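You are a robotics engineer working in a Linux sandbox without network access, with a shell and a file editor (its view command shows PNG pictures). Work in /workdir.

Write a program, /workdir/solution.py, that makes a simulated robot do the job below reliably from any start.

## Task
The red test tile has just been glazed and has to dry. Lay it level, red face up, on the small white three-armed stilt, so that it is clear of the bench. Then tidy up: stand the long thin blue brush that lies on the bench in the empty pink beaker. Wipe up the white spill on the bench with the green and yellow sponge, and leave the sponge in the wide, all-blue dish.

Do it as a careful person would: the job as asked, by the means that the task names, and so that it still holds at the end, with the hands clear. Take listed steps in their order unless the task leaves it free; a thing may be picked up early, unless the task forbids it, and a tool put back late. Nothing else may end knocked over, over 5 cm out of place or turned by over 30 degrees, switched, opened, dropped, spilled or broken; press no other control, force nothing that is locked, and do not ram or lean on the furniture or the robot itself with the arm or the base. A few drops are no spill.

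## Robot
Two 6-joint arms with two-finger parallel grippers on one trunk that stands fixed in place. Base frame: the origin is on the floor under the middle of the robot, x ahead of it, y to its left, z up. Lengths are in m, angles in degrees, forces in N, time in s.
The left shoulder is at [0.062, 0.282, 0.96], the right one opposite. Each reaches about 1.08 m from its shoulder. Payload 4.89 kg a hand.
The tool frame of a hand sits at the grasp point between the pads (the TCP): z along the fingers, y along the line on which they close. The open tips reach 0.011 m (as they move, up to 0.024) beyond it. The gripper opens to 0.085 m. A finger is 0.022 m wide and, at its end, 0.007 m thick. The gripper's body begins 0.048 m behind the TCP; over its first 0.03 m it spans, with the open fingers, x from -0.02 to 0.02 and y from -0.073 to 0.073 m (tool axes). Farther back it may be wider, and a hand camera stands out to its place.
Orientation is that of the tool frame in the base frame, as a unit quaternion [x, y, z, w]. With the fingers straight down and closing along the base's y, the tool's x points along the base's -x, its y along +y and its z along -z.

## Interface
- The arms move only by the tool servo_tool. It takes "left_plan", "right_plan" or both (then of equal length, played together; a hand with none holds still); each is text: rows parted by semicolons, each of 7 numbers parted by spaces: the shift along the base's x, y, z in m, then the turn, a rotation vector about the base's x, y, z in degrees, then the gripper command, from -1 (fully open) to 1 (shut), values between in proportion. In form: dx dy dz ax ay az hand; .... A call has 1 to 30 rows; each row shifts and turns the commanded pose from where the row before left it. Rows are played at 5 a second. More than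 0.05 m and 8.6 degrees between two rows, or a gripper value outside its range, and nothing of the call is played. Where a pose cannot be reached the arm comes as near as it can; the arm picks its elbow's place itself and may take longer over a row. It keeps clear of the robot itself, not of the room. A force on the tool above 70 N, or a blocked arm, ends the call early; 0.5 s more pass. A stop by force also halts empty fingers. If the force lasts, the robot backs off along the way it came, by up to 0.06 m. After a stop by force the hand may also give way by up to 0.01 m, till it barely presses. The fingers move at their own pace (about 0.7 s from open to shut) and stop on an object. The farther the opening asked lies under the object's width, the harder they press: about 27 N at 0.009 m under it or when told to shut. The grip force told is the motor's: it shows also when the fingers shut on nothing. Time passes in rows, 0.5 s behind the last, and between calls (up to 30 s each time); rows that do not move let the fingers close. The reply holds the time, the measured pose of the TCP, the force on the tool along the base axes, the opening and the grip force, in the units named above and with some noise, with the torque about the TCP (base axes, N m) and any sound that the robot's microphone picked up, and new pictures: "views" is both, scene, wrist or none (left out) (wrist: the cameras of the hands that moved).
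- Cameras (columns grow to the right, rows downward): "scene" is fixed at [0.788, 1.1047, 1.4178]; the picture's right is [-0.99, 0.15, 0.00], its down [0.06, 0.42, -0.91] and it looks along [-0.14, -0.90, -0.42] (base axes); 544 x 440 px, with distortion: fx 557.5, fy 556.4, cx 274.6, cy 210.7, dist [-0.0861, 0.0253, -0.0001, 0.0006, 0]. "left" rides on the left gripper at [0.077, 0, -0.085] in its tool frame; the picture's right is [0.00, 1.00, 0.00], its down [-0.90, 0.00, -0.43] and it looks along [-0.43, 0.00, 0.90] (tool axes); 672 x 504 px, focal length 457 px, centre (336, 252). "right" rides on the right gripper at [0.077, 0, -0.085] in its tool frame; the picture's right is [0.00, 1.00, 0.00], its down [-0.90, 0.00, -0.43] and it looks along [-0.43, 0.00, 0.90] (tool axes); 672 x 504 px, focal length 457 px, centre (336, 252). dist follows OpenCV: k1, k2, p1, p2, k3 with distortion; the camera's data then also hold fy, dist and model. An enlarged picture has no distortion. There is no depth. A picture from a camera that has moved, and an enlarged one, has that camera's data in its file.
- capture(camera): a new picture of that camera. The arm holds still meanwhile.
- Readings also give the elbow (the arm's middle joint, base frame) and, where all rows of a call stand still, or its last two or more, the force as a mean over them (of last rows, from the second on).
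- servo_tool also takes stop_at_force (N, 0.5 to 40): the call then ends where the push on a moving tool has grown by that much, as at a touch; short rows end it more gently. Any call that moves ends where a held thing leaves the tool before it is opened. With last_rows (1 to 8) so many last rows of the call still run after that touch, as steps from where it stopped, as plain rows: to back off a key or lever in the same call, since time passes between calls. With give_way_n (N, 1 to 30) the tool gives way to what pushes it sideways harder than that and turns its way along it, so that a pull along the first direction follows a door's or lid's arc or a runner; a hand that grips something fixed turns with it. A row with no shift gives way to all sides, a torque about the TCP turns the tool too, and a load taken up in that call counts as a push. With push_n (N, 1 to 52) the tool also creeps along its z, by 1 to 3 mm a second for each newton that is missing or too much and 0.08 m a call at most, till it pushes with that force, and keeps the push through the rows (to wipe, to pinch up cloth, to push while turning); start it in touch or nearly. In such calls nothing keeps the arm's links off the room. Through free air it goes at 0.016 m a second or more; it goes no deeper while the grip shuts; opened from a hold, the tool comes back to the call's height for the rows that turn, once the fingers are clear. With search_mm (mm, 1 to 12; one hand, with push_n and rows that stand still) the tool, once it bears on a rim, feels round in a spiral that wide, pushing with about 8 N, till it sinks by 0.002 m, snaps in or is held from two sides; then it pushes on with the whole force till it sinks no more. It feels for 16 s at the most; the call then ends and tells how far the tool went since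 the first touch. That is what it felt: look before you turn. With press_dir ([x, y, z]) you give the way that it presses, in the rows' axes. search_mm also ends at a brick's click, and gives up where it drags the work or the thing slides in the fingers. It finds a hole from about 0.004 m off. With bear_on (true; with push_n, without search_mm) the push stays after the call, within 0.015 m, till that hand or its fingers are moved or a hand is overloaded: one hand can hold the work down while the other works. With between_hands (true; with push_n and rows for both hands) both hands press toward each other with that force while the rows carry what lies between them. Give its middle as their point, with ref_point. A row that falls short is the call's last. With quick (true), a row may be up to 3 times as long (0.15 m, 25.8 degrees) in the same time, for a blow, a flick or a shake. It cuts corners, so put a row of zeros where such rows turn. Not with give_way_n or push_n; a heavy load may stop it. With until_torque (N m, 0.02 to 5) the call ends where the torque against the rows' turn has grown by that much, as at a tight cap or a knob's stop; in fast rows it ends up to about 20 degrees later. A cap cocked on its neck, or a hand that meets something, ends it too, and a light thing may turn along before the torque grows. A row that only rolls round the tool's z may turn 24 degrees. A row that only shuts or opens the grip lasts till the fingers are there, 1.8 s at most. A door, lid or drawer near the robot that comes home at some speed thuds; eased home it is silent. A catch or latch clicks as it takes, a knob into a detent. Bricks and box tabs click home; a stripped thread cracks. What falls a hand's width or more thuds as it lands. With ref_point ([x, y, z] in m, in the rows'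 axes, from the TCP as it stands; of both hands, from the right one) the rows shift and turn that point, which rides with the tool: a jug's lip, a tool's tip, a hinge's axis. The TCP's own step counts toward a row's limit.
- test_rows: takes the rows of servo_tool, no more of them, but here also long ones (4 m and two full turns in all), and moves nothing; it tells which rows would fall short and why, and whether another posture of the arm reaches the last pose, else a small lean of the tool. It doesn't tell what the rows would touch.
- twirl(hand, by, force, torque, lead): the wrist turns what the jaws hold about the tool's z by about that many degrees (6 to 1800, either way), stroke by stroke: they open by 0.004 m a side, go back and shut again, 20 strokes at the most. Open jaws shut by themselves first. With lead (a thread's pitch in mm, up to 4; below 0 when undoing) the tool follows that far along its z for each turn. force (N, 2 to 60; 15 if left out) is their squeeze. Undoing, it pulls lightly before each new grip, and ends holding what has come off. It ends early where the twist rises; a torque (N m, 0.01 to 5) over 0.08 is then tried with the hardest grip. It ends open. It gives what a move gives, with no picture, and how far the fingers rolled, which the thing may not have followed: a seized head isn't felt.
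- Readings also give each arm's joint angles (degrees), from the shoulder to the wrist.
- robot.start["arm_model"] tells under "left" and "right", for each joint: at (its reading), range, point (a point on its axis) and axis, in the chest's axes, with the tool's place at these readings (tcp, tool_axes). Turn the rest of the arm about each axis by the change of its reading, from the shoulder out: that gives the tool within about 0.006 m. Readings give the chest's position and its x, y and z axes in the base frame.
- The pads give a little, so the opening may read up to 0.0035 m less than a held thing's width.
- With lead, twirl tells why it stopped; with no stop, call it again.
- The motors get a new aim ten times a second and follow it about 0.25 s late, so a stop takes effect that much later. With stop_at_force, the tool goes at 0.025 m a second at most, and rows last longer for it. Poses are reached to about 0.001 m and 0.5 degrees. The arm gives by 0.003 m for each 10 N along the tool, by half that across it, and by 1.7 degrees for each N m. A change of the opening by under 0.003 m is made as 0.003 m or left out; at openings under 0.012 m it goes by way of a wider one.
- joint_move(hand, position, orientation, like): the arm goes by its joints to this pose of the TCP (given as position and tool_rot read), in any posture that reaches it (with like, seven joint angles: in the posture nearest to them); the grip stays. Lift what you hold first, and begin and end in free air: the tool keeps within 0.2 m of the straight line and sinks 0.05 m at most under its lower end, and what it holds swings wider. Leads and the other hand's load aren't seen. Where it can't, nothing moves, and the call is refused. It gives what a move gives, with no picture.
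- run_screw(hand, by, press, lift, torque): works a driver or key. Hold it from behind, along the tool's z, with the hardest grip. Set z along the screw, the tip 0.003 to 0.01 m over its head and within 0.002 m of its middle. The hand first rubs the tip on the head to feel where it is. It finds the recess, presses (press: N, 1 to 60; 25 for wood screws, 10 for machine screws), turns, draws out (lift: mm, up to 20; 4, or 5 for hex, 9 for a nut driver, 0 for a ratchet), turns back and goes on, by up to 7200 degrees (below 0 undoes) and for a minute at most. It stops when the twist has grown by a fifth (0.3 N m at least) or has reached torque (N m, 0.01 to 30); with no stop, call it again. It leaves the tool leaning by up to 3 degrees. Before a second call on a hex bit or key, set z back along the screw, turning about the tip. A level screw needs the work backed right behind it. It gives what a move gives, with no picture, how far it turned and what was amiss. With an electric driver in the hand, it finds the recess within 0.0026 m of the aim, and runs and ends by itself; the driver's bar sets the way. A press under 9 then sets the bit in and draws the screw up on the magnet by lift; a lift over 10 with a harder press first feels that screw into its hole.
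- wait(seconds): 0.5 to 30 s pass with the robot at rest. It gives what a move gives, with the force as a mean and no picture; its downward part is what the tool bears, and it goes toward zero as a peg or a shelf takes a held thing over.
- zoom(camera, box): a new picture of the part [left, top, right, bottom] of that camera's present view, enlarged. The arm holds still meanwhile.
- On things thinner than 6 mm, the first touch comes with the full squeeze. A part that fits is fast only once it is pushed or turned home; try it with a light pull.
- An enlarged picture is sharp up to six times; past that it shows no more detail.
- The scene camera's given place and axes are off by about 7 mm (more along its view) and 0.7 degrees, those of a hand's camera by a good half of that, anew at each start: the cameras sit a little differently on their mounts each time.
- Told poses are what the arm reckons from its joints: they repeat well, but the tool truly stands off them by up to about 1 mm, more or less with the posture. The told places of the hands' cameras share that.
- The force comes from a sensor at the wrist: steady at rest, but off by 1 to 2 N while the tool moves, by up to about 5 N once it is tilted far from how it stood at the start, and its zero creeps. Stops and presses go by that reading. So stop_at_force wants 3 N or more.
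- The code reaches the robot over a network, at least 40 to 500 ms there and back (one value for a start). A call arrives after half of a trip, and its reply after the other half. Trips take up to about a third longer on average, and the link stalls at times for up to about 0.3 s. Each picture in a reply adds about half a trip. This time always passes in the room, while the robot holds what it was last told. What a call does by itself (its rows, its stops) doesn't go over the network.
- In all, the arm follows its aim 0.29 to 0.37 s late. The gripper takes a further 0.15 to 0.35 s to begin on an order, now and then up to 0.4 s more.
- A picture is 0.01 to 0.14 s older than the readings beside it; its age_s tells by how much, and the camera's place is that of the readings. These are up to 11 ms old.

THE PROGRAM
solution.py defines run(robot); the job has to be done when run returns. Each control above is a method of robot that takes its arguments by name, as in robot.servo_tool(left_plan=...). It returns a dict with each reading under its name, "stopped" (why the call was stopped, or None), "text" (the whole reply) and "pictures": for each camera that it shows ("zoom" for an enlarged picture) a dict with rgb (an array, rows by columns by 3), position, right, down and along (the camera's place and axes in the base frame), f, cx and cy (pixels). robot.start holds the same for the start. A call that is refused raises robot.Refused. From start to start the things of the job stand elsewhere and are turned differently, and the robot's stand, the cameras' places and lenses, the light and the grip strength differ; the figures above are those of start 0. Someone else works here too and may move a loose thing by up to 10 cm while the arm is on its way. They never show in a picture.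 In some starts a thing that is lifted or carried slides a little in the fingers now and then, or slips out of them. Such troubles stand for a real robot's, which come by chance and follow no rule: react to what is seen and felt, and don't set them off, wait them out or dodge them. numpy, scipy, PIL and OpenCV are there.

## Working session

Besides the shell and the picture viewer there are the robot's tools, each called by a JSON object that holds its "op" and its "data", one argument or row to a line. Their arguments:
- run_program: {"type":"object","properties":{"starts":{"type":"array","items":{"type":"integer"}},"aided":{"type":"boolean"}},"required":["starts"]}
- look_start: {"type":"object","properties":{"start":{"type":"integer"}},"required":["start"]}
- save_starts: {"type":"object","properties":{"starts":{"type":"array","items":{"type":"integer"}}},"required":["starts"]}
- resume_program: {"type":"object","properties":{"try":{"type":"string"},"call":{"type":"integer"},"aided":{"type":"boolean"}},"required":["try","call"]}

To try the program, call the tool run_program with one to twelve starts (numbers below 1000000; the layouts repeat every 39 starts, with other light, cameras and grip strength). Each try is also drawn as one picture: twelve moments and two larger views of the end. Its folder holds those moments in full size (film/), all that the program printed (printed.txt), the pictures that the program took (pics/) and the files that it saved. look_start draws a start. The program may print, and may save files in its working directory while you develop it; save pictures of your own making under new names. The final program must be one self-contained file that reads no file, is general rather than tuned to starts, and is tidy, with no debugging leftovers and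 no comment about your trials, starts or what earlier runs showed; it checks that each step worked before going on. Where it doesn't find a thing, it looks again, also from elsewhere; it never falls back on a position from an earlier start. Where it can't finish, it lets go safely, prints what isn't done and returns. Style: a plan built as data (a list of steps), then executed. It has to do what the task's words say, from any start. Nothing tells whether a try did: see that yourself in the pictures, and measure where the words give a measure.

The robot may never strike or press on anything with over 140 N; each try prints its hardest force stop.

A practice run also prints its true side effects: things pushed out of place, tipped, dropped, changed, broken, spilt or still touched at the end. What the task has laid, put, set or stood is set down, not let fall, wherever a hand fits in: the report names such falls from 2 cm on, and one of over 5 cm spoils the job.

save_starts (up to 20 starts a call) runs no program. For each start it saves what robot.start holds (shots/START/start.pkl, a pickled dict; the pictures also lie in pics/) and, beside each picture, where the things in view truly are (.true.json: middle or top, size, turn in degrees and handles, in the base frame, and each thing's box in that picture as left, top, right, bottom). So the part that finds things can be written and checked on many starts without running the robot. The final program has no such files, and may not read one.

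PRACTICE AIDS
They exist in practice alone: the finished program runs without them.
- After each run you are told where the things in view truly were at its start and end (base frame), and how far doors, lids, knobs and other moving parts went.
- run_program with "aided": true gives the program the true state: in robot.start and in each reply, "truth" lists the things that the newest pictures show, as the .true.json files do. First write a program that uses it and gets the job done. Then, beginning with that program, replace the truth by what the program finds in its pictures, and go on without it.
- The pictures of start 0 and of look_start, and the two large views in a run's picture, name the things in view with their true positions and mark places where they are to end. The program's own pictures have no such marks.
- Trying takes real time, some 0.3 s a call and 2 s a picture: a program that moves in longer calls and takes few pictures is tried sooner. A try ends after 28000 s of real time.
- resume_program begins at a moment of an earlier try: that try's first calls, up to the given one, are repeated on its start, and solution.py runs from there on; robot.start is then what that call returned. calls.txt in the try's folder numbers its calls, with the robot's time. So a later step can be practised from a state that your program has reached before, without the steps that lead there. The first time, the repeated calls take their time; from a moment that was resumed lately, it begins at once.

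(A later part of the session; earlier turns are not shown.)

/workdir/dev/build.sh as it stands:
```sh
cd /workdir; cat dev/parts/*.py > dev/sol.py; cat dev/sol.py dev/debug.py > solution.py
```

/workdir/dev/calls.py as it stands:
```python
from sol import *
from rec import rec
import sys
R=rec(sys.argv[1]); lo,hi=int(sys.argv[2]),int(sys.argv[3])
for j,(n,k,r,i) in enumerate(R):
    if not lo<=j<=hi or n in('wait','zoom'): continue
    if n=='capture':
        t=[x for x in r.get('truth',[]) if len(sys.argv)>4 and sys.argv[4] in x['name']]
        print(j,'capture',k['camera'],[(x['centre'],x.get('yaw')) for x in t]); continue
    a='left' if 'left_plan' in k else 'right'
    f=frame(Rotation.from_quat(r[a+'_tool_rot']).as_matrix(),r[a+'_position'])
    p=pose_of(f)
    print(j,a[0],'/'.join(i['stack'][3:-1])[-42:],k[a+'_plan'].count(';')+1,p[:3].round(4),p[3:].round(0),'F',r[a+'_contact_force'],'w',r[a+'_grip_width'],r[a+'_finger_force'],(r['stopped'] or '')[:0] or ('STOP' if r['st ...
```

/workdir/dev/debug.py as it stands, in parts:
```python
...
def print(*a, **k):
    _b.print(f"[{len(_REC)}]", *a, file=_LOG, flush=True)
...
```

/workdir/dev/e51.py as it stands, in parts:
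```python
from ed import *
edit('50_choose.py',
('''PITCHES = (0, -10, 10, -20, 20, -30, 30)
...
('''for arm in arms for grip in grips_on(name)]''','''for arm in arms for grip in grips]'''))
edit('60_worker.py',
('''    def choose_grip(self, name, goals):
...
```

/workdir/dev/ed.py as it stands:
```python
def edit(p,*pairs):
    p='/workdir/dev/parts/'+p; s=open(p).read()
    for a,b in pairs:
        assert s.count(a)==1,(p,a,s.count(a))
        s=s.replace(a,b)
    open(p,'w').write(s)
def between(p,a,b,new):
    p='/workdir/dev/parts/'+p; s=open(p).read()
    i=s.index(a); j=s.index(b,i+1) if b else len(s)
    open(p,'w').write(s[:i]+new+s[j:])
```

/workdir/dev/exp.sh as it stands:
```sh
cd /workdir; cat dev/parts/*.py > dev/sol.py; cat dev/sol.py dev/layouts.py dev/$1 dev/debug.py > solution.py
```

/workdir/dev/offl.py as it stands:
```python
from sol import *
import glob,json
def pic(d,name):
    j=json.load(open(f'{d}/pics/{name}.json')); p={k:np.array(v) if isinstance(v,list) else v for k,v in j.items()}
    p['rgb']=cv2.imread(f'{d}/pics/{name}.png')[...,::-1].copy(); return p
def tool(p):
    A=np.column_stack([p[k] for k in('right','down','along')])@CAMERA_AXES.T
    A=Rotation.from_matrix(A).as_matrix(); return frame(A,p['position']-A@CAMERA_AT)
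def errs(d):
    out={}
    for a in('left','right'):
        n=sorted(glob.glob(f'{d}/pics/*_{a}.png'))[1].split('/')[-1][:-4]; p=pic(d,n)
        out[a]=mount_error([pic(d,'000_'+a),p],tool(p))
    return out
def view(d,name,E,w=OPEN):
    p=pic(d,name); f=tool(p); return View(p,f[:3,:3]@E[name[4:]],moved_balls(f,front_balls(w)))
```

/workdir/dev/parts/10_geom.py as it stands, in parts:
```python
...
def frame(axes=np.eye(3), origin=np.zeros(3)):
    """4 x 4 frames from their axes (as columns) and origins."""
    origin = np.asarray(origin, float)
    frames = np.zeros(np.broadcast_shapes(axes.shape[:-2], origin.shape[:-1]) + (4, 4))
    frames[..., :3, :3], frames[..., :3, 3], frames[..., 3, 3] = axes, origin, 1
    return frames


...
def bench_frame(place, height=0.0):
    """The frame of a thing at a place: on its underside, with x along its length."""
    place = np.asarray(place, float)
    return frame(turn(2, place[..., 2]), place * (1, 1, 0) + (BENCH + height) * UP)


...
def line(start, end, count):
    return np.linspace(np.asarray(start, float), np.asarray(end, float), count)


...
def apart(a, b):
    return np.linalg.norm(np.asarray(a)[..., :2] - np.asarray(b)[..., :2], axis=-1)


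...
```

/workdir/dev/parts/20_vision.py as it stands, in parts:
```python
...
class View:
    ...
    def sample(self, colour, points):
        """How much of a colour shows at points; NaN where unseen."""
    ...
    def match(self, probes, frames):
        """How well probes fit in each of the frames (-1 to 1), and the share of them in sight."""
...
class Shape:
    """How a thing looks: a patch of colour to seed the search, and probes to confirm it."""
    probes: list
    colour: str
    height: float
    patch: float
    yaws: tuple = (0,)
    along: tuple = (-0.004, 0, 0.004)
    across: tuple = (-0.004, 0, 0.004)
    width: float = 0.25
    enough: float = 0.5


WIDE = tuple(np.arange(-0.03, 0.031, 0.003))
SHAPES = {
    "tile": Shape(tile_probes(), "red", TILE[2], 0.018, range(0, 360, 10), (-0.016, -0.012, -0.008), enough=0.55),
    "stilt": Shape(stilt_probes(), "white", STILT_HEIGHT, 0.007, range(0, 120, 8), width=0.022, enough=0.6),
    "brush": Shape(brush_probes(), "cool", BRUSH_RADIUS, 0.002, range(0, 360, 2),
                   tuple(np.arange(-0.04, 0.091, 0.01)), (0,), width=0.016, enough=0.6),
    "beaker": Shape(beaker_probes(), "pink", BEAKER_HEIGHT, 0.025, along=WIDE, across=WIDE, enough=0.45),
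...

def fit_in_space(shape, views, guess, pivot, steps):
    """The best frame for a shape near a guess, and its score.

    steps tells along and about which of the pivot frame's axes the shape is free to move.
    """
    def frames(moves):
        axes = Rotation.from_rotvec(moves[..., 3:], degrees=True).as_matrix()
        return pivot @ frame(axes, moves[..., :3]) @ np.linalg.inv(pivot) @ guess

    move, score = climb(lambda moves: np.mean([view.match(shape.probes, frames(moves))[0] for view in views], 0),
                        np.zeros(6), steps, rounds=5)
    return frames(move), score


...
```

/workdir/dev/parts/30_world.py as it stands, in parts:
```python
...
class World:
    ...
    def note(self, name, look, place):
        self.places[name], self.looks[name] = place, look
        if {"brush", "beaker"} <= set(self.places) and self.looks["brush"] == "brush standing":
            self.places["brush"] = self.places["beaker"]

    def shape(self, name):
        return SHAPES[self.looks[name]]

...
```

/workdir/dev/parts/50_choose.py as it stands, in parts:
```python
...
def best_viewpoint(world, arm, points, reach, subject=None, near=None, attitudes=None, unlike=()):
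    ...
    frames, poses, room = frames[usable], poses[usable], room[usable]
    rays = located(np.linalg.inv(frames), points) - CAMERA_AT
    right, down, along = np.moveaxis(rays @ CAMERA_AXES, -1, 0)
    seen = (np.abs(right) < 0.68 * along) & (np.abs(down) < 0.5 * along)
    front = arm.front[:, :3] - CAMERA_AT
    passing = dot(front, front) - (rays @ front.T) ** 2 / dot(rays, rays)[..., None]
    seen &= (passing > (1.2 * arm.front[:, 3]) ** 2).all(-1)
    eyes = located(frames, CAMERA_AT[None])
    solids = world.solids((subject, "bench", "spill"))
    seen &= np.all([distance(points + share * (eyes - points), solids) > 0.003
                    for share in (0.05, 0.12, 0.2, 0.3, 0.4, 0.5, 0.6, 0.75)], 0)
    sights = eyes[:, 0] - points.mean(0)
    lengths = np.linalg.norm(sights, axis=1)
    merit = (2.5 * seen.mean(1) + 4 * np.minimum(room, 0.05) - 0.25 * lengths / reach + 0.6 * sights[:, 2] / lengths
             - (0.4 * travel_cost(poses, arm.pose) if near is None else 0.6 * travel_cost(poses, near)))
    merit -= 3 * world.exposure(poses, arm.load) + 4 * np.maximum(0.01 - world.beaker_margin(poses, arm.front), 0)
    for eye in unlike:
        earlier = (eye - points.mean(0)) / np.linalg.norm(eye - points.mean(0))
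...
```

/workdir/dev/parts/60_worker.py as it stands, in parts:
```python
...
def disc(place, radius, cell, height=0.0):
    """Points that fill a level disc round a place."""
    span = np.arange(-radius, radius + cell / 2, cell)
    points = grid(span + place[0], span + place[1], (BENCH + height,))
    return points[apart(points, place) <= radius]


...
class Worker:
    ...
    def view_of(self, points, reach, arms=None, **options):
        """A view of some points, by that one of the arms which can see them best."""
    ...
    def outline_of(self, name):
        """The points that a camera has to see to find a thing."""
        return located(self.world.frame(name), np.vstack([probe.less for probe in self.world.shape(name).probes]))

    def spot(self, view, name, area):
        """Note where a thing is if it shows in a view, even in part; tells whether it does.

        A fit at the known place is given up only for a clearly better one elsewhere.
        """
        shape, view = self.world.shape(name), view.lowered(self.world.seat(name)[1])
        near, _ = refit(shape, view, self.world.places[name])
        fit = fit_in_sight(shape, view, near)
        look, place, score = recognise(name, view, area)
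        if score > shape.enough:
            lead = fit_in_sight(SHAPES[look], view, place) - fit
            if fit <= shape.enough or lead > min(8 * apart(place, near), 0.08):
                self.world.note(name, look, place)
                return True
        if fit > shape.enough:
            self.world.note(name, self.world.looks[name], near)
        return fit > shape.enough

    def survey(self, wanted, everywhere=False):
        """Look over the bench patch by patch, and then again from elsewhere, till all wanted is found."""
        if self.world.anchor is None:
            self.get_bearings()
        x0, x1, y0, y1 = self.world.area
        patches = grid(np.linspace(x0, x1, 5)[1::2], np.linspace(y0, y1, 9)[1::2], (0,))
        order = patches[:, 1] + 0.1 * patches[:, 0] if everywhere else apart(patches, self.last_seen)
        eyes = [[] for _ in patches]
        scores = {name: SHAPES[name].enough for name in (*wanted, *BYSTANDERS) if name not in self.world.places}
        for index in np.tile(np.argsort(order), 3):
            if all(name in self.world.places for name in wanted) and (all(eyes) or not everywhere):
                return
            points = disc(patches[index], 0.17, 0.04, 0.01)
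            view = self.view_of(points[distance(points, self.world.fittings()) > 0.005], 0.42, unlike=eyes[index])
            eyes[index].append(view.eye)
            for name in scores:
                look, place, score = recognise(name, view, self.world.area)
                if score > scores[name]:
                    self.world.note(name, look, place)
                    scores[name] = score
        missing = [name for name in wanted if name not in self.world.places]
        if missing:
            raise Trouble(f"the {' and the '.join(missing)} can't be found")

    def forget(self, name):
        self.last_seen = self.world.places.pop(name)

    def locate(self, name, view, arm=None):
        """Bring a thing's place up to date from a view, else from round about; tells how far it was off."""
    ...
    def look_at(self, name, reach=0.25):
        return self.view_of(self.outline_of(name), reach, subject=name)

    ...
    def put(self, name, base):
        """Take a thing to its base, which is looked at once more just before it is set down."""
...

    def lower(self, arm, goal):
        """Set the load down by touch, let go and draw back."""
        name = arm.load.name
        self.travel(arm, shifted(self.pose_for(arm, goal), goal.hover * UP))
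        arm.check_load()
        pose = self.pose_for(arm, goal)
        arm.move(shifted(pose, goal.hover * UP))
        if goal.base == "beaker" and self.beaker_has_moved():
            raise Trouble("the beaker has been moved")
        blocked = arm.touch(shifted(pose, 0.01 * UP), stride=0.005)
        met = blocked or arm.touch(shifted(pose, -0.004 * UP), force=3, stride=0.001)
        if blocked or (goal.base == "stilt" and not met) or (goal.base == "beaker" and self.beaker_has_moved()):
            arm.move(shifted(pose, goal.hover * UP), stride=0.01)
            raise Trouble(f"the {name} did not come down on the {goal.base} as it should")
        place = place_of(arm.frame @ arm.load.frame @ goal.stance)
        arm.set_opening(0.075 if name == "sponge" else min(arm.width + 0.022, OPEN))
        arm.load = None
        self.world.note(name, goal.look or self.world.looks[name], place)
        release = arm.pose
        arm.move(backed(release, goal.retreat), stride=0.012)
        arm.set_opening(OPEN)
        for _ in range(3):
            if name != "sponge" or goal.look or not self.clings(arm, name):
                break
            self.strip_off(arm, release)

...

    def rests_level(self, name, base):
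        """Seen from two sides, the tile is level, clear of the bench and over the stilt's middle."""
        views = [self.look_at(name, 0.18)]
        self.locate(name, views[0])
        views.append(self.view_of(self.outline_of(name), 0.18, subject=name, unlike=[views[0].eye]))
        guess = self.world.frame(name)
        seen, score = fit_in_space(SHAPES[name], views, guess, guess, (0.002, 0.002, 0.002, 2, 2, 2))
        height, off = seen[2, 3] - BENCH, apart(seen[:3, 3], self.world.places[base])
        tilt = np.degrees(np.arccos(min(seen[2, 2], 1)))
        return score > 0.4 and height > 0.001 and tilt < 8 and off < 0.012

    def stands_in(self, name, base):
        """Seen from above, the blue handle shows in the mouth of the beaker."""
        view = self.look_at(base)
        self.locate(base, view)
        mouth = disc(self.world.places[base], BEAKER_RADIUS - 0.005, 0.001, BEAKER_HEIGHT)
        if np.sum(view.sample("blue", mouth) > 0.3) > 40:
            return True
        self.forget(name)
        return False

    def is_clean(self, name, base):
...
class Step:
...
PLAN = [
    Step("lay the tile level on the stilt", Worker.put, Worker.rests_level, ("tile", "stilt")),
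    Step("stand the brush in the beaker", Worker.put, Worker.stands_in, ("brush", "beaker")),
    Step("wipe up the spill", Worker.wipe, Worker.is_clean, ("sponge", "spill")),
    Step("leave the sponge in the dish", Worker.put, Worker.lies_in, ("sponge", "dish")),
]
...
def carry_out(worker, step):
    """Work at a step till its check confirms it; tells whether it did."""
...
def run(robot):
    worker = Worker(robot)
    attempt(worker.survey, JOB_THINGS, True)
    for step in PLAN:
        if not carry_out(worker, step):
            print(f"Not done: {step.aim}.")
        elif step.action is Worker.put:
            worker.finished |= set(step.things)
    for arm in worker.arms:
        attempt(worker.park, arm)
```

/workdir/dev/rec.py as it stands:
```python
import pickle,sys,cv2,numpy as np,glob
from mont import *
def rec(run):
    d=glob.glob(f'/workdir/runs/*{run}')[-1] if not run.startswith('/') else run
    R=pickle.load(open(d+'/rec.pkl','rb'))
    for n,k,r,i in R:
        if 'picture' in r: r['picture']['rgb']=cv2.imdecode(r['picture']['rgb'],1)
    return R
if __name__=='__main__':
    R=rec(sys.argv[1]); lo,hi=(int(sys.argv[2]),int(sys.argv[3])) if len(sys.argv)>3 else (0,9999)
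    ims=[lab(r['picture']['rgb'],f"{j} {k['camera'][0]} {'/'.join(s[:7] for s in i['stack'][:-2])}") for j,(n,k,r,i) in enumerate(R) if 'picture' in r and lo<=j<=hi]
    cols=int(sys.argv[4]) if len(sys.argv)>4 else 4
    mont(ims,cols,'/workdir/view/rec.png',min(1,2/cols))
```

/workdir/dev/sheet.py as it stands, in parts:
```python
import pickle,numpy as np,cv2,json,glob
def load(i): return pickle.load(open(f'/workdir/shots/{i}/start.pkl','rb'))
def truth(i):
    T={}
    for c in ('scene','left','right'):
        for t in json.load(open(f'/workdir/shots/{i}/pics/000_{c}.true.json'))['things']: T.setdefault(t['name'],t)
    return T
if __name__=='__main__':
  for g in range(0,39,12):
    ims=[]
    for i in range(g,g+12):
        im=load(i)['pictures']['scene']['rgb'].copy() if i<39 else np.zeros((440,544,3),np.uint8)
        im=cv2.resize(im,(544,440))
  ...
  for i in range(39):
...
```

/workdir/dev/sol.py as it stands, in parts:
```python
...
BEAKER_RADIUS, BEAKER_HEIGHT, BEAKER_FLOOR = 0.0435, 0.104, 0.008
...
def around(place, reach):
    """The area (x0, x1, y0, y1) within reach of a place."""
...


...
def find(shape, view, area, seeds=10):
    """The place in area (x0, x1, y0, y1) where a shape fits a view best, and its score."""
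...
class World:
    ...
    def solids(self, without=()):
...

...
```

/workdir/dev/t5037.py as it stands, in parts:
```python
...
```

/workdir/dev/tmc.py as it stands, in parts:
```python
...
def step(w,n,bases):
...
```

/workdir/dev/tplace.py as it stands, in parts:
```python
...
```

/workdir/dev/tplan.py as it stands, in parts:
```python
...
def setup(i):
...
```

```bash
cd /workdir/dev && cat > e53.py <<'EOF'
from ed import *
edit('20_vision.py',
('''    """How a thing looks: a patch of colour to seed the search, and probes to confirm it."""
''','''    """How a thing looks: a patch of colour to seed the search, and probes to confirm it.

    marks picks out those probes without which its ends can't be told apart.
    """
'''),
('''    enough: float = 0.5

''','''    enough: float = 0.5
    marks: tuple = ()

'''),
('''(0,), width=0.016, enough=0.6),''','''(0,), width=0.016, enough=0.6, marks=(3,)),'''),
('''def fit_in_space(''','''def marks_show(shape, view, place):
    return all(view.match([shape.probes[index]], bench_frame(place))[0] > 0.42 for index in shape.marks)


def fit_in_space('''))
edit('60_worker.py',
('''        A fit at the known place is given up only for a clearly better one elsewhere.
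''','''        A fit at the known place is given up only for a clearly better one elsewhere, and that
        one is taken only if it shows which way round the thing lies.
'''),
('''            if fit <= shape.enough or lead > min(8 * apart(place, near), 0.08):
                self.world.note(name, look, place)
                return True
''','''            better = fit <= shape.enough or lead > min(8 * apart(place, near), 0.08)
            if better and marks_show(SHAPES[look], view, place):
                self.world.note(name, look, place)
                return True
            if lead > 0.08:
                return False
'''),
('''                if score > scores[name]:
''','''                if score > scores[name] and marks_show(SHAPES[look], view, place):
'''),
('''    def lower(self, arm, goal):''','''    def stand(self, name, base):
        """Put the brush in the beaker, unless it is missing because it is there already."""
        self.survey([base])
        if name in self.world.places or not self.stands_in(name, base):
            self.put(name, base)

    def lower(self, arm, goal):'''),
('''    def rests_level(self, name, base):
        """Seen from two sides, the tile is level, clear of the bench and over the stilt's middle."""
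        views = [self.look_at(name, 0.18)]
        self.locate(name, views[0])
        views.append(self.view_of(self.outline_of(name), 0.18, subject=name, unlike=[views[0].eye]))
        guess = self.world.frame(name)
''','''    def from_two_sides(self, name, reach):
        first = self.look_at(name, reach)
        if self.locate(name, first) > 0.02:
            first = self.look_at(name, reach)
        return first, self.view_of(self.outline_of(name), reach, subject=name, unlike=[first.eye])

    def rests_level(self, name, base):
        """Seen from two sides, the tile is level, clear of the bench and over the stilt's middle."""
        views = self.from_two_sides(name, 0.18)
        guess = self.world.frame(name)
'''),
('''        """Seen from above, the blue handle shows in the mouth of the beaker."""
        view = self.look_at(base)
        self.locate(base, view)
        mouth = disc(self.world.places[base], BEAKER_RADIUS - 0.005, 0.001, BEAKER_HEIGHT)
        if np.sum(view.sample("blue", mouth) > 0.3) > 40:
            return True
        self.forget(name)
        return False
''','''        """Seen from two sides, the blue handle rises over the rim on a line from the beaker's floor."""
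        self.world.note(name, "brush standing", self.world.places[base])
        views = self.from_two_sides(base, 0.28)
        place = self.world.places[base]
        feet, mouth = disc(place, 0.03, 0.01, BEAKER_FLOOR), disc(place, BEAKER_RADIUS, 0.002, BEAKER_HEIGHT)
        rim = mouth[apart(mouth, place) > 0.028]
        lines = line(rim, rim + 0.3 * (rim - feet[:, None]), 10)
        if np.all([view.sample("blue", lines) > 0.3 for view in views], 0).mean(0).max() > 0.75:
            return True
        self.forget(name)
        return False
'''),
('''    Step("stand the brush in the beaker", Worker.put,''','''    Step("stand the brush in the beaker", Worker.stand,'''),
('''        elif step.action is Worker.put:
''','''        elif step.action is not Worker.wipe:
'''))
EOF
python e53.py; sh build.sh; python t5037.py | grep -v '^    '; grep -n "def line" -A4 parts/10_geom.py; cat debug.py; sed -n 135,200p parts/30_world.py
```

```text
{'left': array([-0.00775 , -0.00375 ,  0.010375]), 'right': array([0.00525 , 0.003125, 0.0035  ])}
[ 0.94 -0.13  0.  ] {'tile': [0.646, -0.005, -18.0], 'stilt': [0.769, 0.156, -58.0], 'brush': [0.869, 0.083, 85.0], 'beaker': [0.77, 0.503, -98.0], 'sponge': [0.969, 0.009, -173.589], 'dish': [0.887, -0.28, -164.0], 'plaque': [0.697, 0.23, -80.0], 'spill': [0.73, -0.15, 0.0]}
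034_right [ 0.865   0.0857 85.25  ] 1.0
038_right [8.625e-01 8.150e-02 8.500e+01] 0.91
043_left [8.683e-01 8.370e-02 8.550e+01] 0.9
048_left [8.692e-01 8.290e-02 8.575e+01] 0.95
079_left False [8.69e-01 8.30e-02 8.50e+01] near [ 0.867   0.0895 89.5   ] 0.29 rec [8.717e-01 3.800e-02 9.825e+01] 0.25 0.46
092_left True [8.68e-01 8.04e-02 8.45e+01] near [8.682e-01 8.080e-02 8.475e+01] 0.98 rec [8.68e-01 8.04e-02 8.45e+01] 0.75 0.99
095_left True [8.677e-01 7.940e-02 8.650e+01] near [8.677e-01 7.940e-02 8.650e+01] 0.89 rec [8.68e-01 8.12e-02 8.65e+01] 0.87 0.88
099_left True [8.674e-01 8.000e-02 8.600e+01] near [8.675e-01 8.010e-02 8.600e+01] 0.98 rec [8.674e-01 8.000e-02 8.600e+01] 0.99 0.99
104_left False [8.674e-01 8.000e-02 8.600e+01] near [ 0.8594  0.0875 82.    ] 0.15 rec [8.8490e-01 1.0510e-01 2.6625e+02] 0.58 0.93
109_left False [8.674e-01 8.000e-02 8.600e+01] near [8.669e-01 7.900e-02 8.650e+01] 0.03 rec [8.8530e-01 1.0530e-01 2.6625e+02] 0.86 0.88
113_left False [8.674e-01 8.000e-02 8.600e+01] near [8.677e-01 7.600e-02 8.625e+01] 0.05 rec [8.849e-01 1.030e-01 2.665e+02] 0.65 0.83
76:def line(start, end, count):
77-    return np.linspace(np.asarray(start, float), np.asarray(end, float), count)
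78-
79-
80-def dot(a, b):


# ---- development wrapper
import pickle as _pickle, time as _time, traceback as _tb, builtins as _b
_LOG = open("log.txt", "w")
_REC = []
def print(*a, **k):
    _b.print(f"[{len(_REC)}]", *a, file=_LOG, flush=True)
class _Spy:
    def __init__(s, r): s.r, s.start, s.Refused = r, r.start, r.Refused
    def __getattr__(s, n):
        f = getattr(s.r, n)
        def g(**k):
            rep = f(**k)
            import sys
            fr, st = sys._getframe(1), []
            while fr and fr.f_code.co_name != 'run':
                st.append(fr.f_code.co_name); fr = fr.f_back
            w = _W[0] if _W else None
            info = dict(stack=st[::-1])
            if w and n == 'capture':
                a = w.left if k['camera'] == 'left' else w.right
                info.update(frame=a.frame, err=a.mount_error, width=a.width, load=a.load and (a.load.name, a.load.frame.copy()), places=dict(w.world.places), anchor=w.world.anchor)
            rr = {kk: v for kk, v in rep.items() if kk not in ('text', 'pictures')}
            if n == 'capture':
                p = dict(rep['pictures'][k['camera']]); p['rgb'] = cv2.imencode('.png', p['rgb'])[1]; rr['picture'] = p
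            if n == 'zoom':
                p = dict(rep['pictures']['zoom']); p['rgb'] = cv2.imencode('.jpg', p['rgb'])[1]; rr['zoomed'] = p
            if w: info['loads'] = [a.load and (a.load.name, a.load.frame.copy()) for a in w.arms]
            _REC.append((n, k, rr, info))
            if rep.get('stopped') and 'as was asked' not in rep['stopped']: print('STOPPED', rep['stopped'], st[::-1])
            if 'sound' in rep.get('text', ''): print('SOUND', [l for l in rep['text'].split('\n') if 'sound' in l])
            if rep.get('clock', 0) > 1300: raise RuntimeError('dev time limit')
            return rep
        return g
_W = []
_init = Worker.__init__
def _init2(self, robot): _init(self, robot); _W[:] = [self]
Worker.__init__ = _init2
def _trace(name):
    f = getattr(Worker, name)
    def g(self, *a, **k):
        r = f(self, *a, **k)
        W = self.world
        print(name, [x for x in a if isinstance(x, str)][:1], r if isinstance(r, (bool, np.bool_)) else '', *([W.looks['sponge'][7:], (W.places['sponge'] - W.anchor).round(3).tolist()] if name == 'bring_closer' and 'sponge' in W.places else []))
        return r
    setattr(Worker, name, g)
for _n in ('bring_closer', 'tug', 'haul', 'push_over', 'pick'): _trace(_n)
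_run = run
def run(robot):
    t = _time.time(); c = _time.process_time()
    try:
        _run(_Spy(robot))
    except Exception:
        print(_tb.format_exc()); _b.print(_tb.format_exc().splitlines()[-1])
    finally:
        print('calls', len(_REC), 'pics', sum(r[0] == 'capture' for r in _REC), 'real %.0f cpu %.0f' % (_time.time() - t, _time.process_time() - c), 'clock', [r[2].get('clock') for r in _REC if 'clock' in r[2]][-1:])
        _pickle.dump(_REC, open('rec.pkl', 'wb'))

    def beaker_margin(self, poses, front):
        """How far a hand at each pose stays from all places to which someone may move the beaker."""
        if "beaker" not in self.places:
            return np.ones(poses.shape[:-1])
        hand = moved_balls(hand_frame(poses), np.vstack([front, BODY_BALLS]))
        anywhere = post(*self.places["beaker"][:2], BEAKER_RADIUS + 0.1, BEAKER_HEIGHT)
        return (distance(hand[..., :3], [anywhere]) - hand[..., 3]).min(-1)

    def exposure(self, poses, load):
        """How bad it would be for a load to fall from each pose: its height, and more over other things."""
        if load is None:
            return np.zeros(poses.shape[:-1])
        middles = (hand_frame(poses) @ load.frame)[..., :3, 3]
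        gaps = distance(middles * (1, 1, 0) + BENCH * UP, self.solids(("bench", "stilt", "dish")))
        return middles[..., 2] - BENCH + 0.1 * ramp(gaps, 0.07, 0.02)

    def route(self, linkage, start, goal, front, load):
        """Poses to go through from start to goal, on a short way that keeps its distance and a load low.

        The way is sought among scattered poses, other ones each time; None if they hold none.
        """
        nodes = [start, goal]
        for end in (start, goal):
            for via in (shifted(end, 0.025 * UP), shifted(end, 0.05 * UP), shifted(end, 0.14 * UP),
                        backed(end, 0.08), backed(end, 0.2)):
                nodes += [via, shifted(via, (-0.15, 0, 0)), np.array([*via[:3], *(start + goal - end)[3:]])]
        nodes = np.vstack([nodes, shifted(line(start, goal, 120), (-0.06, 0, 0.06))
                           + self.random.normal(size=(120, 6)) * (0.1, 0.08, 0.06, 40, 20, 4)])
        room = self.clearance(linkage, nodes, front)
        usable = (room > 0.012) & (self.over_bench(nodes) if load else True)
        usable[:2] = True
        nodes, room = nodes[usable], room[usable]
        costs = travel_cost(nodes[:, None], nodes) + 0.05
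        tried = set()
        while len(tried) < 1500:
            lengths, before = dijkstra(costs, indices=0, return_predecessors=True)
            if np.isinf(lengths[1]):
                break
            path = [1]
            while path[0]:
                path.insert(0, before[path[0]])
            untried = [leg for leg in zip(path, path[1:]) if leg not in tried]
            if not untried:
                return nodes[path[1:]]
            for a, b in untried:
                tried.add((a, b))
                leg = line(nodes[a], nodes[b], int(costs[a, b] / 0.012))
                along = self.clearance(linkage, leg, front)
                passable = along.min() >= min(room[a], room[b], 0.012) - 0.002
                risk = (60 * np.maximum(0.04 - along, 0) + 6 * np.maximum(self.exposure(leg, load) - 0.06, 0)
                        + 20 * np.maximum(0.01 - self.beaker_margin(leg, front), 0))
                costs[a, b] *= 1 + risk.mean() if passable else np.inf
        return None


def travel_cost(a, b):
    return np.linalg.norm((np.asarray(a) - b) * (1, 1, 1, 0.002, 0.004, 0.004), axis=-1)
```

```bash
cd /workdir/dev && cat > e53b.py <<'EOF'
from ed import *
edit('60_worker.py',
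('''        """Put the brush in the beaker, unless it is missing because it is there already."""
        self.survey([base])
        if name in self.world.places or not self.stands_in(name, base):
''','''        """Put the brush in the beaker; if it is not known to lie on the bench, look in the beaker first."""
        self.survey([base])
        lying = name in self.world.places and self.world.looks[name] == name
        if lying or not self.stands_in(name, base):
'''))
edit('50_choose.py',
('''    solids = world.solids((subject, "bench", "spill"))
''','''    solids = world.solids((subject, "bench", "spill", "brush"))
'''))
EOF
python e53b.py; cat > exp_o.py <<'EOF'

def run(robot):
    rows = ";".join(["0 0 0 0 0 0 -1"] * 5)
    r = robot.servo_tool(right_plan=rows, left_plan=rows)
    pics = {c: robot.capture(camera=c)["pictures"][c] for c in ("scene", "left", "right")}
    robot.start = dict(r, pictures=pics)
    worker = Worker(robot)
    worker.world.anchor = np.array([0.94, -0.13, 0.0])
    for k, v in {'tile': [0.769, 0.154, -60.0], 'stilt': [0.769, 0.156, -58.0], 'beaker': [0.77, 0.503, 0], 'sponge': [0.969, 0.009, -173.589], 'dish': [0.887, -0.28, 0], 'plaque': [0.697, 0.23, -80.0], 'spill': [0.73, -0.15, 0.0]}.items():
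        worker.world.note(k, k, np.array(v))
    worker.world.note("brush", "brush standing", worker.world.places["beaker"])
    worker.left.mount_error, worker.right.mount_error = np.array([-0.00775, -0.00375, 0.010375]), np.array([0.00525, 0.003125, 0.0035])
    worker.finished = {"tile", "stilt"}
    step = PLAN[1]; step.attempts = 2
    print("result", carry_out(worker, step), worker.world.places.get("brush"))
EOF
sed -i "s/for _n in ('bring_closer', 'tug', 'haul', 'push_over', 'pick')/for _n in ('bring_closer', 'tug', 'haul', 'push_over', 'pick')/" debug.py
sh exp.sh exp_o.py; cat layouts.py | head -5 | cut -c1-200
```

```text
LAYOUTS = {0: ([0.99, -0.08, 0.0], {'tile': [0.669, 0.079, -32.0], 'stilt': [0.8381, 0.0137, 128.0], 'brush': [0.853, 0.349, -7.0], 'beaker': [0.732, 0.555, -137.0], 'sponge': [0.947, 0.136, 142.2369]
def known(robot):
    T={t['name']:t for t in robot.start['truth']}
    NN={'tile':'glaze test tile','brush':'underglaze brush','beaker':'bisque beaker','sponge':'sponge','dish':'stoneware dish'}
    i=min(LAYOUTS,key=lambda i:sum(apart(LAYOUTS[i][1][n],T[m]['centre']) for n,m in NN.items() if m in T and n in LAYOUTS[i][1]))
```

{"op": "resume_program", "data": {
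  "try": "052_start5037",
  "call": 123
}}

```text
start 5037: the program ran to its end; ended at 351 s after 127 calls; force stops 0; side effects: clay sponge was laid on the spill, not wiped over it; picture: runs/053_start5037/film.png
truly, at the start (base frame, m): glaze test tile middle [0.646, -0.005, 0.884], turned -108.0 degrees; kiln stilt middle [0.773, 0.149, 0.884], turned -58.0 degrees; underglaze brush middle [0.869, 0.083, 0.884], turned 85.0 degrees; bisque beaker middle [0.77, 0.503, 0.932], turned -99.0 degrees; sponge middle [0.969, 0.009, 0.896]; stoneware dish middle [0.887, -0.28, 0.895], turned -164.0 degrees; powdered enamel plaque middle [0.697, 0.23, 0.882], turned -80.0 degrees
truly, at the end (base frame, m): glaze test tile middle [0.769, 0.154, 0.892], turned -150.0 degrees; kiln stilt middle [0.773, 0.149, 0.884], turned -58.0 degrees; underglaze brush middle [0.721, 0.406, 0.94], turned 59.0 degrees; bisque beaker middle [0.77, 0.503, 0.932], turned -99.0 degrees; sponge middle [0.969, 0.009, 0.896]; stoneware dish middle [0.887, -0.28, 0.895], turned -164.0 degrees; stoneware clay lump middle [0.7, 0.75, 0.934]; plaster wedging slab middle [0.86, 0.73, 0.895], turned -90.0 degrees; banding wheel top middle [1.02, 0.42, 0.96], turned to -0.0 degrees (shut 0.0, open 360.0); clay bench sponges drawer middle [0.756, 0.613, 0.76], slid to 0.0 (shut 0.0, open 0.317); banding wheel middle [1.02, 0.42, 0.915], turned -90.0 degrees; clay slug middle [0.63, -0.5, 0.902], turned -90.0 degrees; powdered enamel plaque middle [0.697, 0.23, 0.882], turned -80.0 degrees
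truly, parts that move: clay extruder ram slides from 0 (shut) to 75 (open) mm: -0 at the start, -0 to -0 on the way, -0 at the end; clay extruder lever turns from 0 (shut) to 70 (open) degrees: -0 at the start, -0 to -0 on the way, -0 at the end; clay bench stamps drawer slides from 0 (shut) to 317 (open) mm: 0 at the start, 0 to 0 on the way, 0 at the end; tile press lever turns from 0 (shut) to 70 (open) degrees: -0 at the start, -0 to -0 on the way, -0 at the end; tile press ram slides from 0 (shut) to 60 (open) mm: -0 at the start, -0 to -0 on the way, -0 at the end; banding wheel top turns from 0 (shut) to 360 (open) degrees: -0 at the start, -0 to -0 on the way, -0 at the end; clay bench sponges drawer slides from 0 (shut) to 317 (open) mm: 0 at the start, 0 to 0 on the way, 0 at the end; clay bench cloths drawer slides from 0 (shut) to 317 (open) mm: 0 at the start, 0 to 0 on the way, 0 at the end
```

View /workdir/runs/053_start5037/film.png

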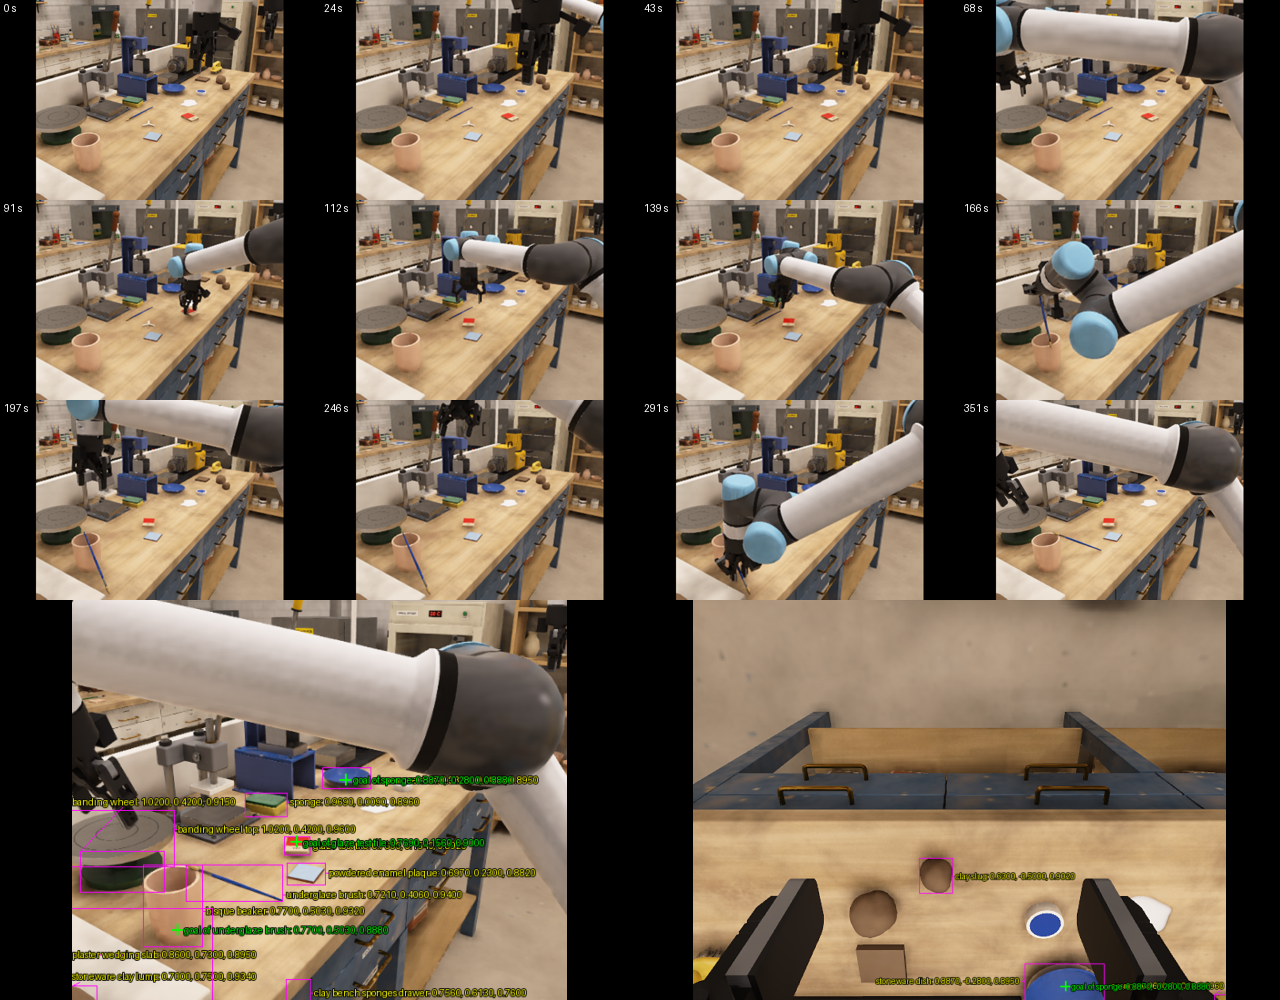

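```bash
cd /workdir/dev; cut -c1-200 ../runs/053_start5037/log.txt; python calls.py 053_start5037 0 130 | cut -c1-170 | grep -v -e ' wait' | head -90
```

```text
[17] pick ['brush'] False
[32] Trouble: the fingers missed the brush.
[51] pick ['brush'] False
[69] pick ['brush'] False
[89] pick ['brush'] True
[127] result False None
[127] calls 127 pics 21 real 457 cpu 16 clock [350.7]
0 l  5 [0.6621 0.541  1.1327] [-24.  60.   2.] F [1.1, 2.1, -0.9] w 0.0851 0.1 
1 capture scene []
2 capture left []
3 capture right []
5 l sides/look_at/view_of/travel/go/move/glide 8 [0.7626 0.5101 1.1708] [-30.   5.  -0.] F [-0.4, 0.4, -0.1] w 0.0851 0.0 
7 capture left []
8 l rom_two_sides/view_of/travel/go/move/glide 16 [0.7741 0.4518 1.1512] [90.  5. -0.] F [-0.3, 0.6, 0.7] w 0.0851 0.0 
10 capture left []
11 l t/hold/survey/view_of/travel/go/move/glide 6 [0.6796 0.4823 1.3154] [120. -10.  -0.] F [-0.2, 0.6, -0.3] w 0.0851 0.1 
13 capture left []
14 l iew_from_near/view_of/travel/go/move/glide 20 [0.6681 0.5737 1.0915] [-30.  -0.   0.] F [-0.1, 0.0, 0.3] w 0.0851 0.0 
16 capture left []
17 l iew_from_near/view_of/travel/go/move/glide 2 [0.6736 0.5397 1.0204] [-26.  10.  -0.] F [-0.5, 0.8, 0.0] w 0.0851 0.0 
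19 capture left []
20 l put/hold/g/pick/set_opening 3 [0.6737 0.5398 1.0199] [-26.  10.  -0.] F [-0.7, 0.4, 0.3] w 0.0261 0.0 
22 l put/hold/g/pick/travel/go/move/glide 2 [0.6754 0.5404 0.9745] [-23.  10.   0.] F [-0.2, 0.1, 0.4] w 0.0261 0.2 
24 l put/hold/g/pick/travel/go/move/glide 2 [0.6773 0.5433 0.9287] [-20.  10.  -0.] F [-0.1, 0.5, 0.0] w 0.0261 0.0 
26 capture left []
27 l put/hold/g/pick/move/glide 1 [0.6903 0.5397 0.9282] [-18.  10.   0.] F [-0.2, 0.5, -0.4] w 0.0261 0.0 
28 l put/hold/g/pick/reach_down/touch/glide 5 [0.6937 0.5388 0.91  ] [-17.  10.  -0.] F [-0.3, 0.1, 0.4] w 0.0261 0.1 
29 l put/hold/g/pick/reach_down/touch/glide 8 [0.6936 0.5387 0.9069] [-18.  10.  -0.] F [-0.1, 0.2, 0.4] w 0.0261 0.0 STOP
30 l put/hold/g/pick/reach_down/move/glide 1 [0.6937 0.5386 0.908 ] [-18.  10.   0.] F [0.1, 0.1, 0.6] w 0.0261 0.0 
31 l put/hold/g/pick/set_opening 3 [0.6936 0.5386 0.908 ] [-18.  10.   0.] F [0.1, 0.1, 0.4] w 0.0023 16.9 
33 l set_opening 3 [0.6936 0.5386 0.908 ] [-18.  10.   0.] F [0.0, -0.2, 0.3] w 0.0221 0.1 
34 l glide 5 [0.6857 0.542  0.9568] [-18.  10.   0.] F [0.5, 0.6, -0.5] w 0.0221 0.1 
35 l set_opening 3 [0.6865 0.5412 0.9565] [-18.  10.   0.] F [0.5, 0.4, -0.3] w 0.0851 0.0 
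38 l sides/look_at/view_of/travel/go/move/glide 5 [0.5954 0.5658 1.1084] [-42.  16.  -3.] F [0.0, 0.6, -0.3] w 0.0851 0.0 
39 l sides/look_at/view_of/travel/go/move/glide 6 [0.7884 0.4713 1.1658] [-60. -10.   0.] F [-0.3, 0.1, 0.2] w 0.0851 0.1 
41 capture left []
42 l rom_two_sides/view_of/travel/go/move/glide 8 [0.7731 0.593  1.1325] [-90.  20.   0.] F [0.6, 0.4, -0.6] w 0.0851 0.0 
44 capture left []
45 l t/hold/survey/view_of/travel/go/move/glide 8 [0.6867 0.3426 1.2979] [-90. -25.   0.] F [-0.5, -0.5, 0.9] w 0.0851 0.1 
47 capture left []
48 l iew_from_near/view_of/travel/go/move/glide 12 [0.6902 0.569  1.027 ] [-20.  -0.  -0.] F [0.1, -0.1, -0.2] w 0.0851 0.1 
50 capture left []
51 l iew_from_near/view_of/travel/go/move/glide 2 [0.7048 0.5258 1.0286] [-24.  -5.   0.] F [0.3, 0.6, 0.1] w 0.0851 0.0 
53 capture left []
54 l put/hold/g/pick/set_opening 3 [0.7047 0.5261 1.0285] [-24.  -5.   0.] F [0.1, 0.4, 0.0] w 0.0264 0.0 
56 l put/hold/g/pick/travel/go/move/glide 1 [0.6922 0.5341 0.9959] [-22.  -0.  -0.] F [-0.2, 0.3, 0.2] w 0.0264 0.1 
58 l put/hold/g/pick/travel/go/move/glide 1 [0.6799 0.5409 0.9623] [-19.   5.  -0.] F [-0.5, 0.2, 0.7] w 0.0264 0.2 
60 l put/hold/g/pick/travel/go/move/glide 1 [0.6683 0.5501 0.9278] [-17.  10.  -0.] F [0.6, 0.7, 0.0] w 0.0264 0.1 
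62 capture left []
64 l g/pick/locate/view_of/travel/go/move/glide 2 [0.6701 0.5441 0.9691] [-28.   6.  -0.] F [0.2, 0.2, -0.3] w 0.0264 0.0 
66 l g/pick/locate/view_of/travel/go/move/glide 16 [0.6849 0.506  1.299 ] [-120.  -25.   -0.] F [0.3, 0.2, 0.5] w 0.0264 0.1 
68 capture left []
69 l put/hold/g/pick/set_opening 3 [0.6847 0.5058 1.299 ] [-120.  -25.   -0.] F [0.1, -0.1, 0.6] w 0.0851 0.1 
70 l iew_from_near/view_of/travel/go/move/glide 16 [0.7021 0.5347 1.0285] [-19.  -5.   0.] F [0.0, 0.3, 0.2] w 0.0848 0.0 
72 capture left []
73 l put/hold/g/pick/set_opening 3 [0.7021 0.5346 1.0284] [-19.  -5.   0.] F [0.0, 0.2, 0.7] w 0.0257 0.2 
75 l put/hold/g/pick/travel/go/move/glide 1 [0.6902 0.5389 0.9956] [-18.   0.   0.] F [-0.1, 0.1, 0.3] w 0.0257 0.2 
77 l put/hold/g/pick/travel/go/move/glide 1 [0.6792 0.5446 0.9614] [-18.   5.   0.] F [0.1, 0.4, -0.1] w 0.0257 0.1 
79 l put/hold/g/pick/travel/go/move/glide 1 [0.6678 0.5483 0.9291] [-18.  10.  -0.] F [0.1, 0.4, 0.0] w 0.0257 0.1 
81 capture left []
82 l put/hold/g/pick/move/glide 1 [0.6739 0.5483 0.9279] [-17.  10.  -0.] F [-0.5, 0.0, 0.2] w 0.0257 0.1 
83 l put/hold/g/pick/reach_down/touch/glide 5 [0.6774 0.5451 0.9098] [-17.  10.   0.] F [0.2, 0.7, 0.5] w 0.0257 0.1 
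84 l put/hold/g/pick/reach_down/touch/glide 8 [0.6784 0.5458 0.9054] [-17.  10.   0.] F [-0.2, 0.4, 0.7] w 0.0257 0.2 STOP
85 l put/hold/g/pick/reach_down/move/glide 1 [0.6772 0.5461 0.9059] [-17.  11.   0.] F [-0.2, 0.7, -0.2] w 0.0257 0.1 
86 l put/hold/g/pick/set_opening 3 [0.6772 0.5461 0.9059] [-17.  11.   0.] F [0.2, 0.8, -0.4] w 0.0043 19.0 
87 l put/hold/g/pick/move/glide 6 [0.6779 0.5464 0.9312] [-17.  11.   0.] F [-0.4, 0.4, -0.7] w 0.0043 18.3 
90 l iew_from_near/view_of/travel/go/move/glide 3 [0.677  0.5457 0.9775] [-17.  10.   0.] F [0.1, 0.9, -0.1] w 0.0043 18.1 
92 l iew_from_near/view_of/travel/go/move/glide 5 [0.6783 0.5467 1.0718] [-17.  11.   0.] F [0.4, 0.4, -0.1] w 0.0043 18.7 
93 l iew_from_near/view_of/travel/go/move/glide 12 [0.7297 0.4901 1.0802] [-53. -11.   4.] F [-0.4, -0.1, -0.1] w 0.0043 18.4 
95 l iew_from_near/view_of/travel/go/move/glide 4 [0.7487 0.4716 1.0829] [-66. -18.   4.] F [-0.9, -0.1, 0.0] w 0.0043 18.3 
97 l iew_from_near/view_of/travel/go/move/glide 4 [0.7658 0.4519 1.0863] [-78. -25.   5.] F [-0.4, -0.4, 0.5] w 0.0043 18.3 
99 l iew_from_near/view_of/travel/go/move/glide 4 [0.7816 0.4336 1.0893] [-90. -32.   6.] F [-0.9, -0.5, 1.0] w 0.0043 18.8 
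101 l iew_from_near/view_of/travel/go/move/glide 4 [0.8005 0.4146 1.0916] [-102.  -39.    7.] F [-0.4, 0.2, 0.7] w 0.0043 18.3 
103 l iew_from_near/view_of/travel/go/move/glide 4 [0.8177 0.3962 1.0945] [-114.  -46.    8.] F [-0.4, 0.5, 0.9] w 0.0043 18.2 
105 capture left []
107 l put/lower/travel/go/move/glide 3 [0.8038 0.4341 1.1142] [-116.  -50.    5.] F [-0.2, 0.1, 0.4] w 0.0043 18.1 
109 l put/lower/travel/go/move/glide 5 [0.7771 0.509  1.1532] [-120.  -59.    0.] F [0.1, 0.0, 1.3] w 0.0043 18.2 
111 l put/lower/move/glide 1 [0.7764 0.5101 1.1532] [-120.  -60.    0.] F [0.1, -0.1, 1.4] w 0.0043 18.4 
113 l put/lower/touch/glide 24 [0.7762 0.5101 1.0374] [-120.  -59.   -0.] F [-0.5, 0.7, 1.0] w 0.0043 18.5 
114 l put/lower/touch/glide 14 [0.7762 0.5102 1.0237] [-120.  -59.    0.] F [0.0, -0.1, 1.2] w 0.0043 18.5 
116 l put/lower/set_opening 3 [0.7763 0.5101 1.0238] [-120.  -59.    0.] F [-0.4, 0.0, 0.8] w 0.0261 0.1 
117 l put/lower/move/glide 12 [0.7168 0.4057 1.0949] [-120.  -59.    0.] F [-0.1, 0.2, 0.8] w 0.0261 0.1 
118 l put/lower/set_opening 3 [0.7168 0.4057 1.095 ] [-120.  -59.    0.] F [-0.1, 0.4, 0.7] w 0.0851 0.0 
119 l sides/look_at/view_of/travel/go/move/glide 5 [0.7534 0.465  1.1535] [-120.  -25.    0.] F [0.1, -0.4, 0.8] w 0.0851 0.1 
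121 capture left []
122 l rom_two_sides/view_of/travel/go/move/glide 10 [0.7725 0.5931 1.1322] [-90.  20.   0.] F [0.2, 0.4, -0.8] w 0.0851 0.0 
124 capture left []
```

```bash
cd /workdir/dev; sh build.sh; cat > tstand.py <<'EOF'
from offl import *
from tplan import setup
import sys
def score(views,place):
    feet, mouth = disc(place, 0.03, 0.01, BEAKER_FLOOR), disc(place, BEAKER_RADIUS, 0.002, BEAKER_HEIGHT)
    rim = mouth[apart(mouth, place) > 0.028]
    lines = line(rim, rim + 0.3 * (rim - feet[:, None]), 10)
    m=np.all([v.sample("blue", lines) > 0.3 for v in views], 0).mean(0)
    return round(float(m.max()),2), int((m>.75).sum())
for d in sorted(sum([glob.glob(f'/workdir/runs/{b}_*') for b in sys.argv[1:]],[])):
    st=int(d.split('start')[1]); p=setup(st%39).world.places['beaker']; E=errs(d); got=[]
    for f in sorted(glob.glob(d+'/pics/*.png'))[16:]:
        n=f.split('/')[-1][:-4]
        if 'zoom' in n or 'scene' in n: continue
        P=pic(d,n)
        if apart(P['position'],p)>.4: got.append(None); continue
        v=view(d,n,E); pl,s=find(SHAPES['beaker'],v,around(p,.15))
        got.append((n,v,pl) if s>.45 and np.linalg.norm(v.eye-(*pl[:2],.984))<.47 else None)
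    print(st,[(a[0],b[0],score((a[1],b[1]),a[2])) for a,b in zip(got,got[1:]) if a and b])
EOF
python tstand.py 053
```

```text
Traceback (most recent call last):
  File "/workdir/dev/tstand.py", line 11, in <module>
    st=int(d.split('start')[1]); p=setup(st%39).world.places['beaker']; E=errs(d); got=[]
                                                                          ~~~~^^^
  File "/workdir/dev/offl.py", line 13, in errs
    out[a]=mount_error([pic(d,'000_'+a),p],tool(p))
                        ~~~^^^^^^^^^^^^
  File "/workdir/dev/offl.py", line 4, in pic
    j=json.load(open(f'{d}/pics/{name}.json')); p={k:np.array(v) if isinstance(v,list) else v for k,v in j.items()}
                ~~~~^^^^^^^^^^^^^^^^^^^^^^^^^
FileNotFoundError: [Errno 2] No such file or directory: '/workdir/runs/053_start5037/pics/000_left.json'
```

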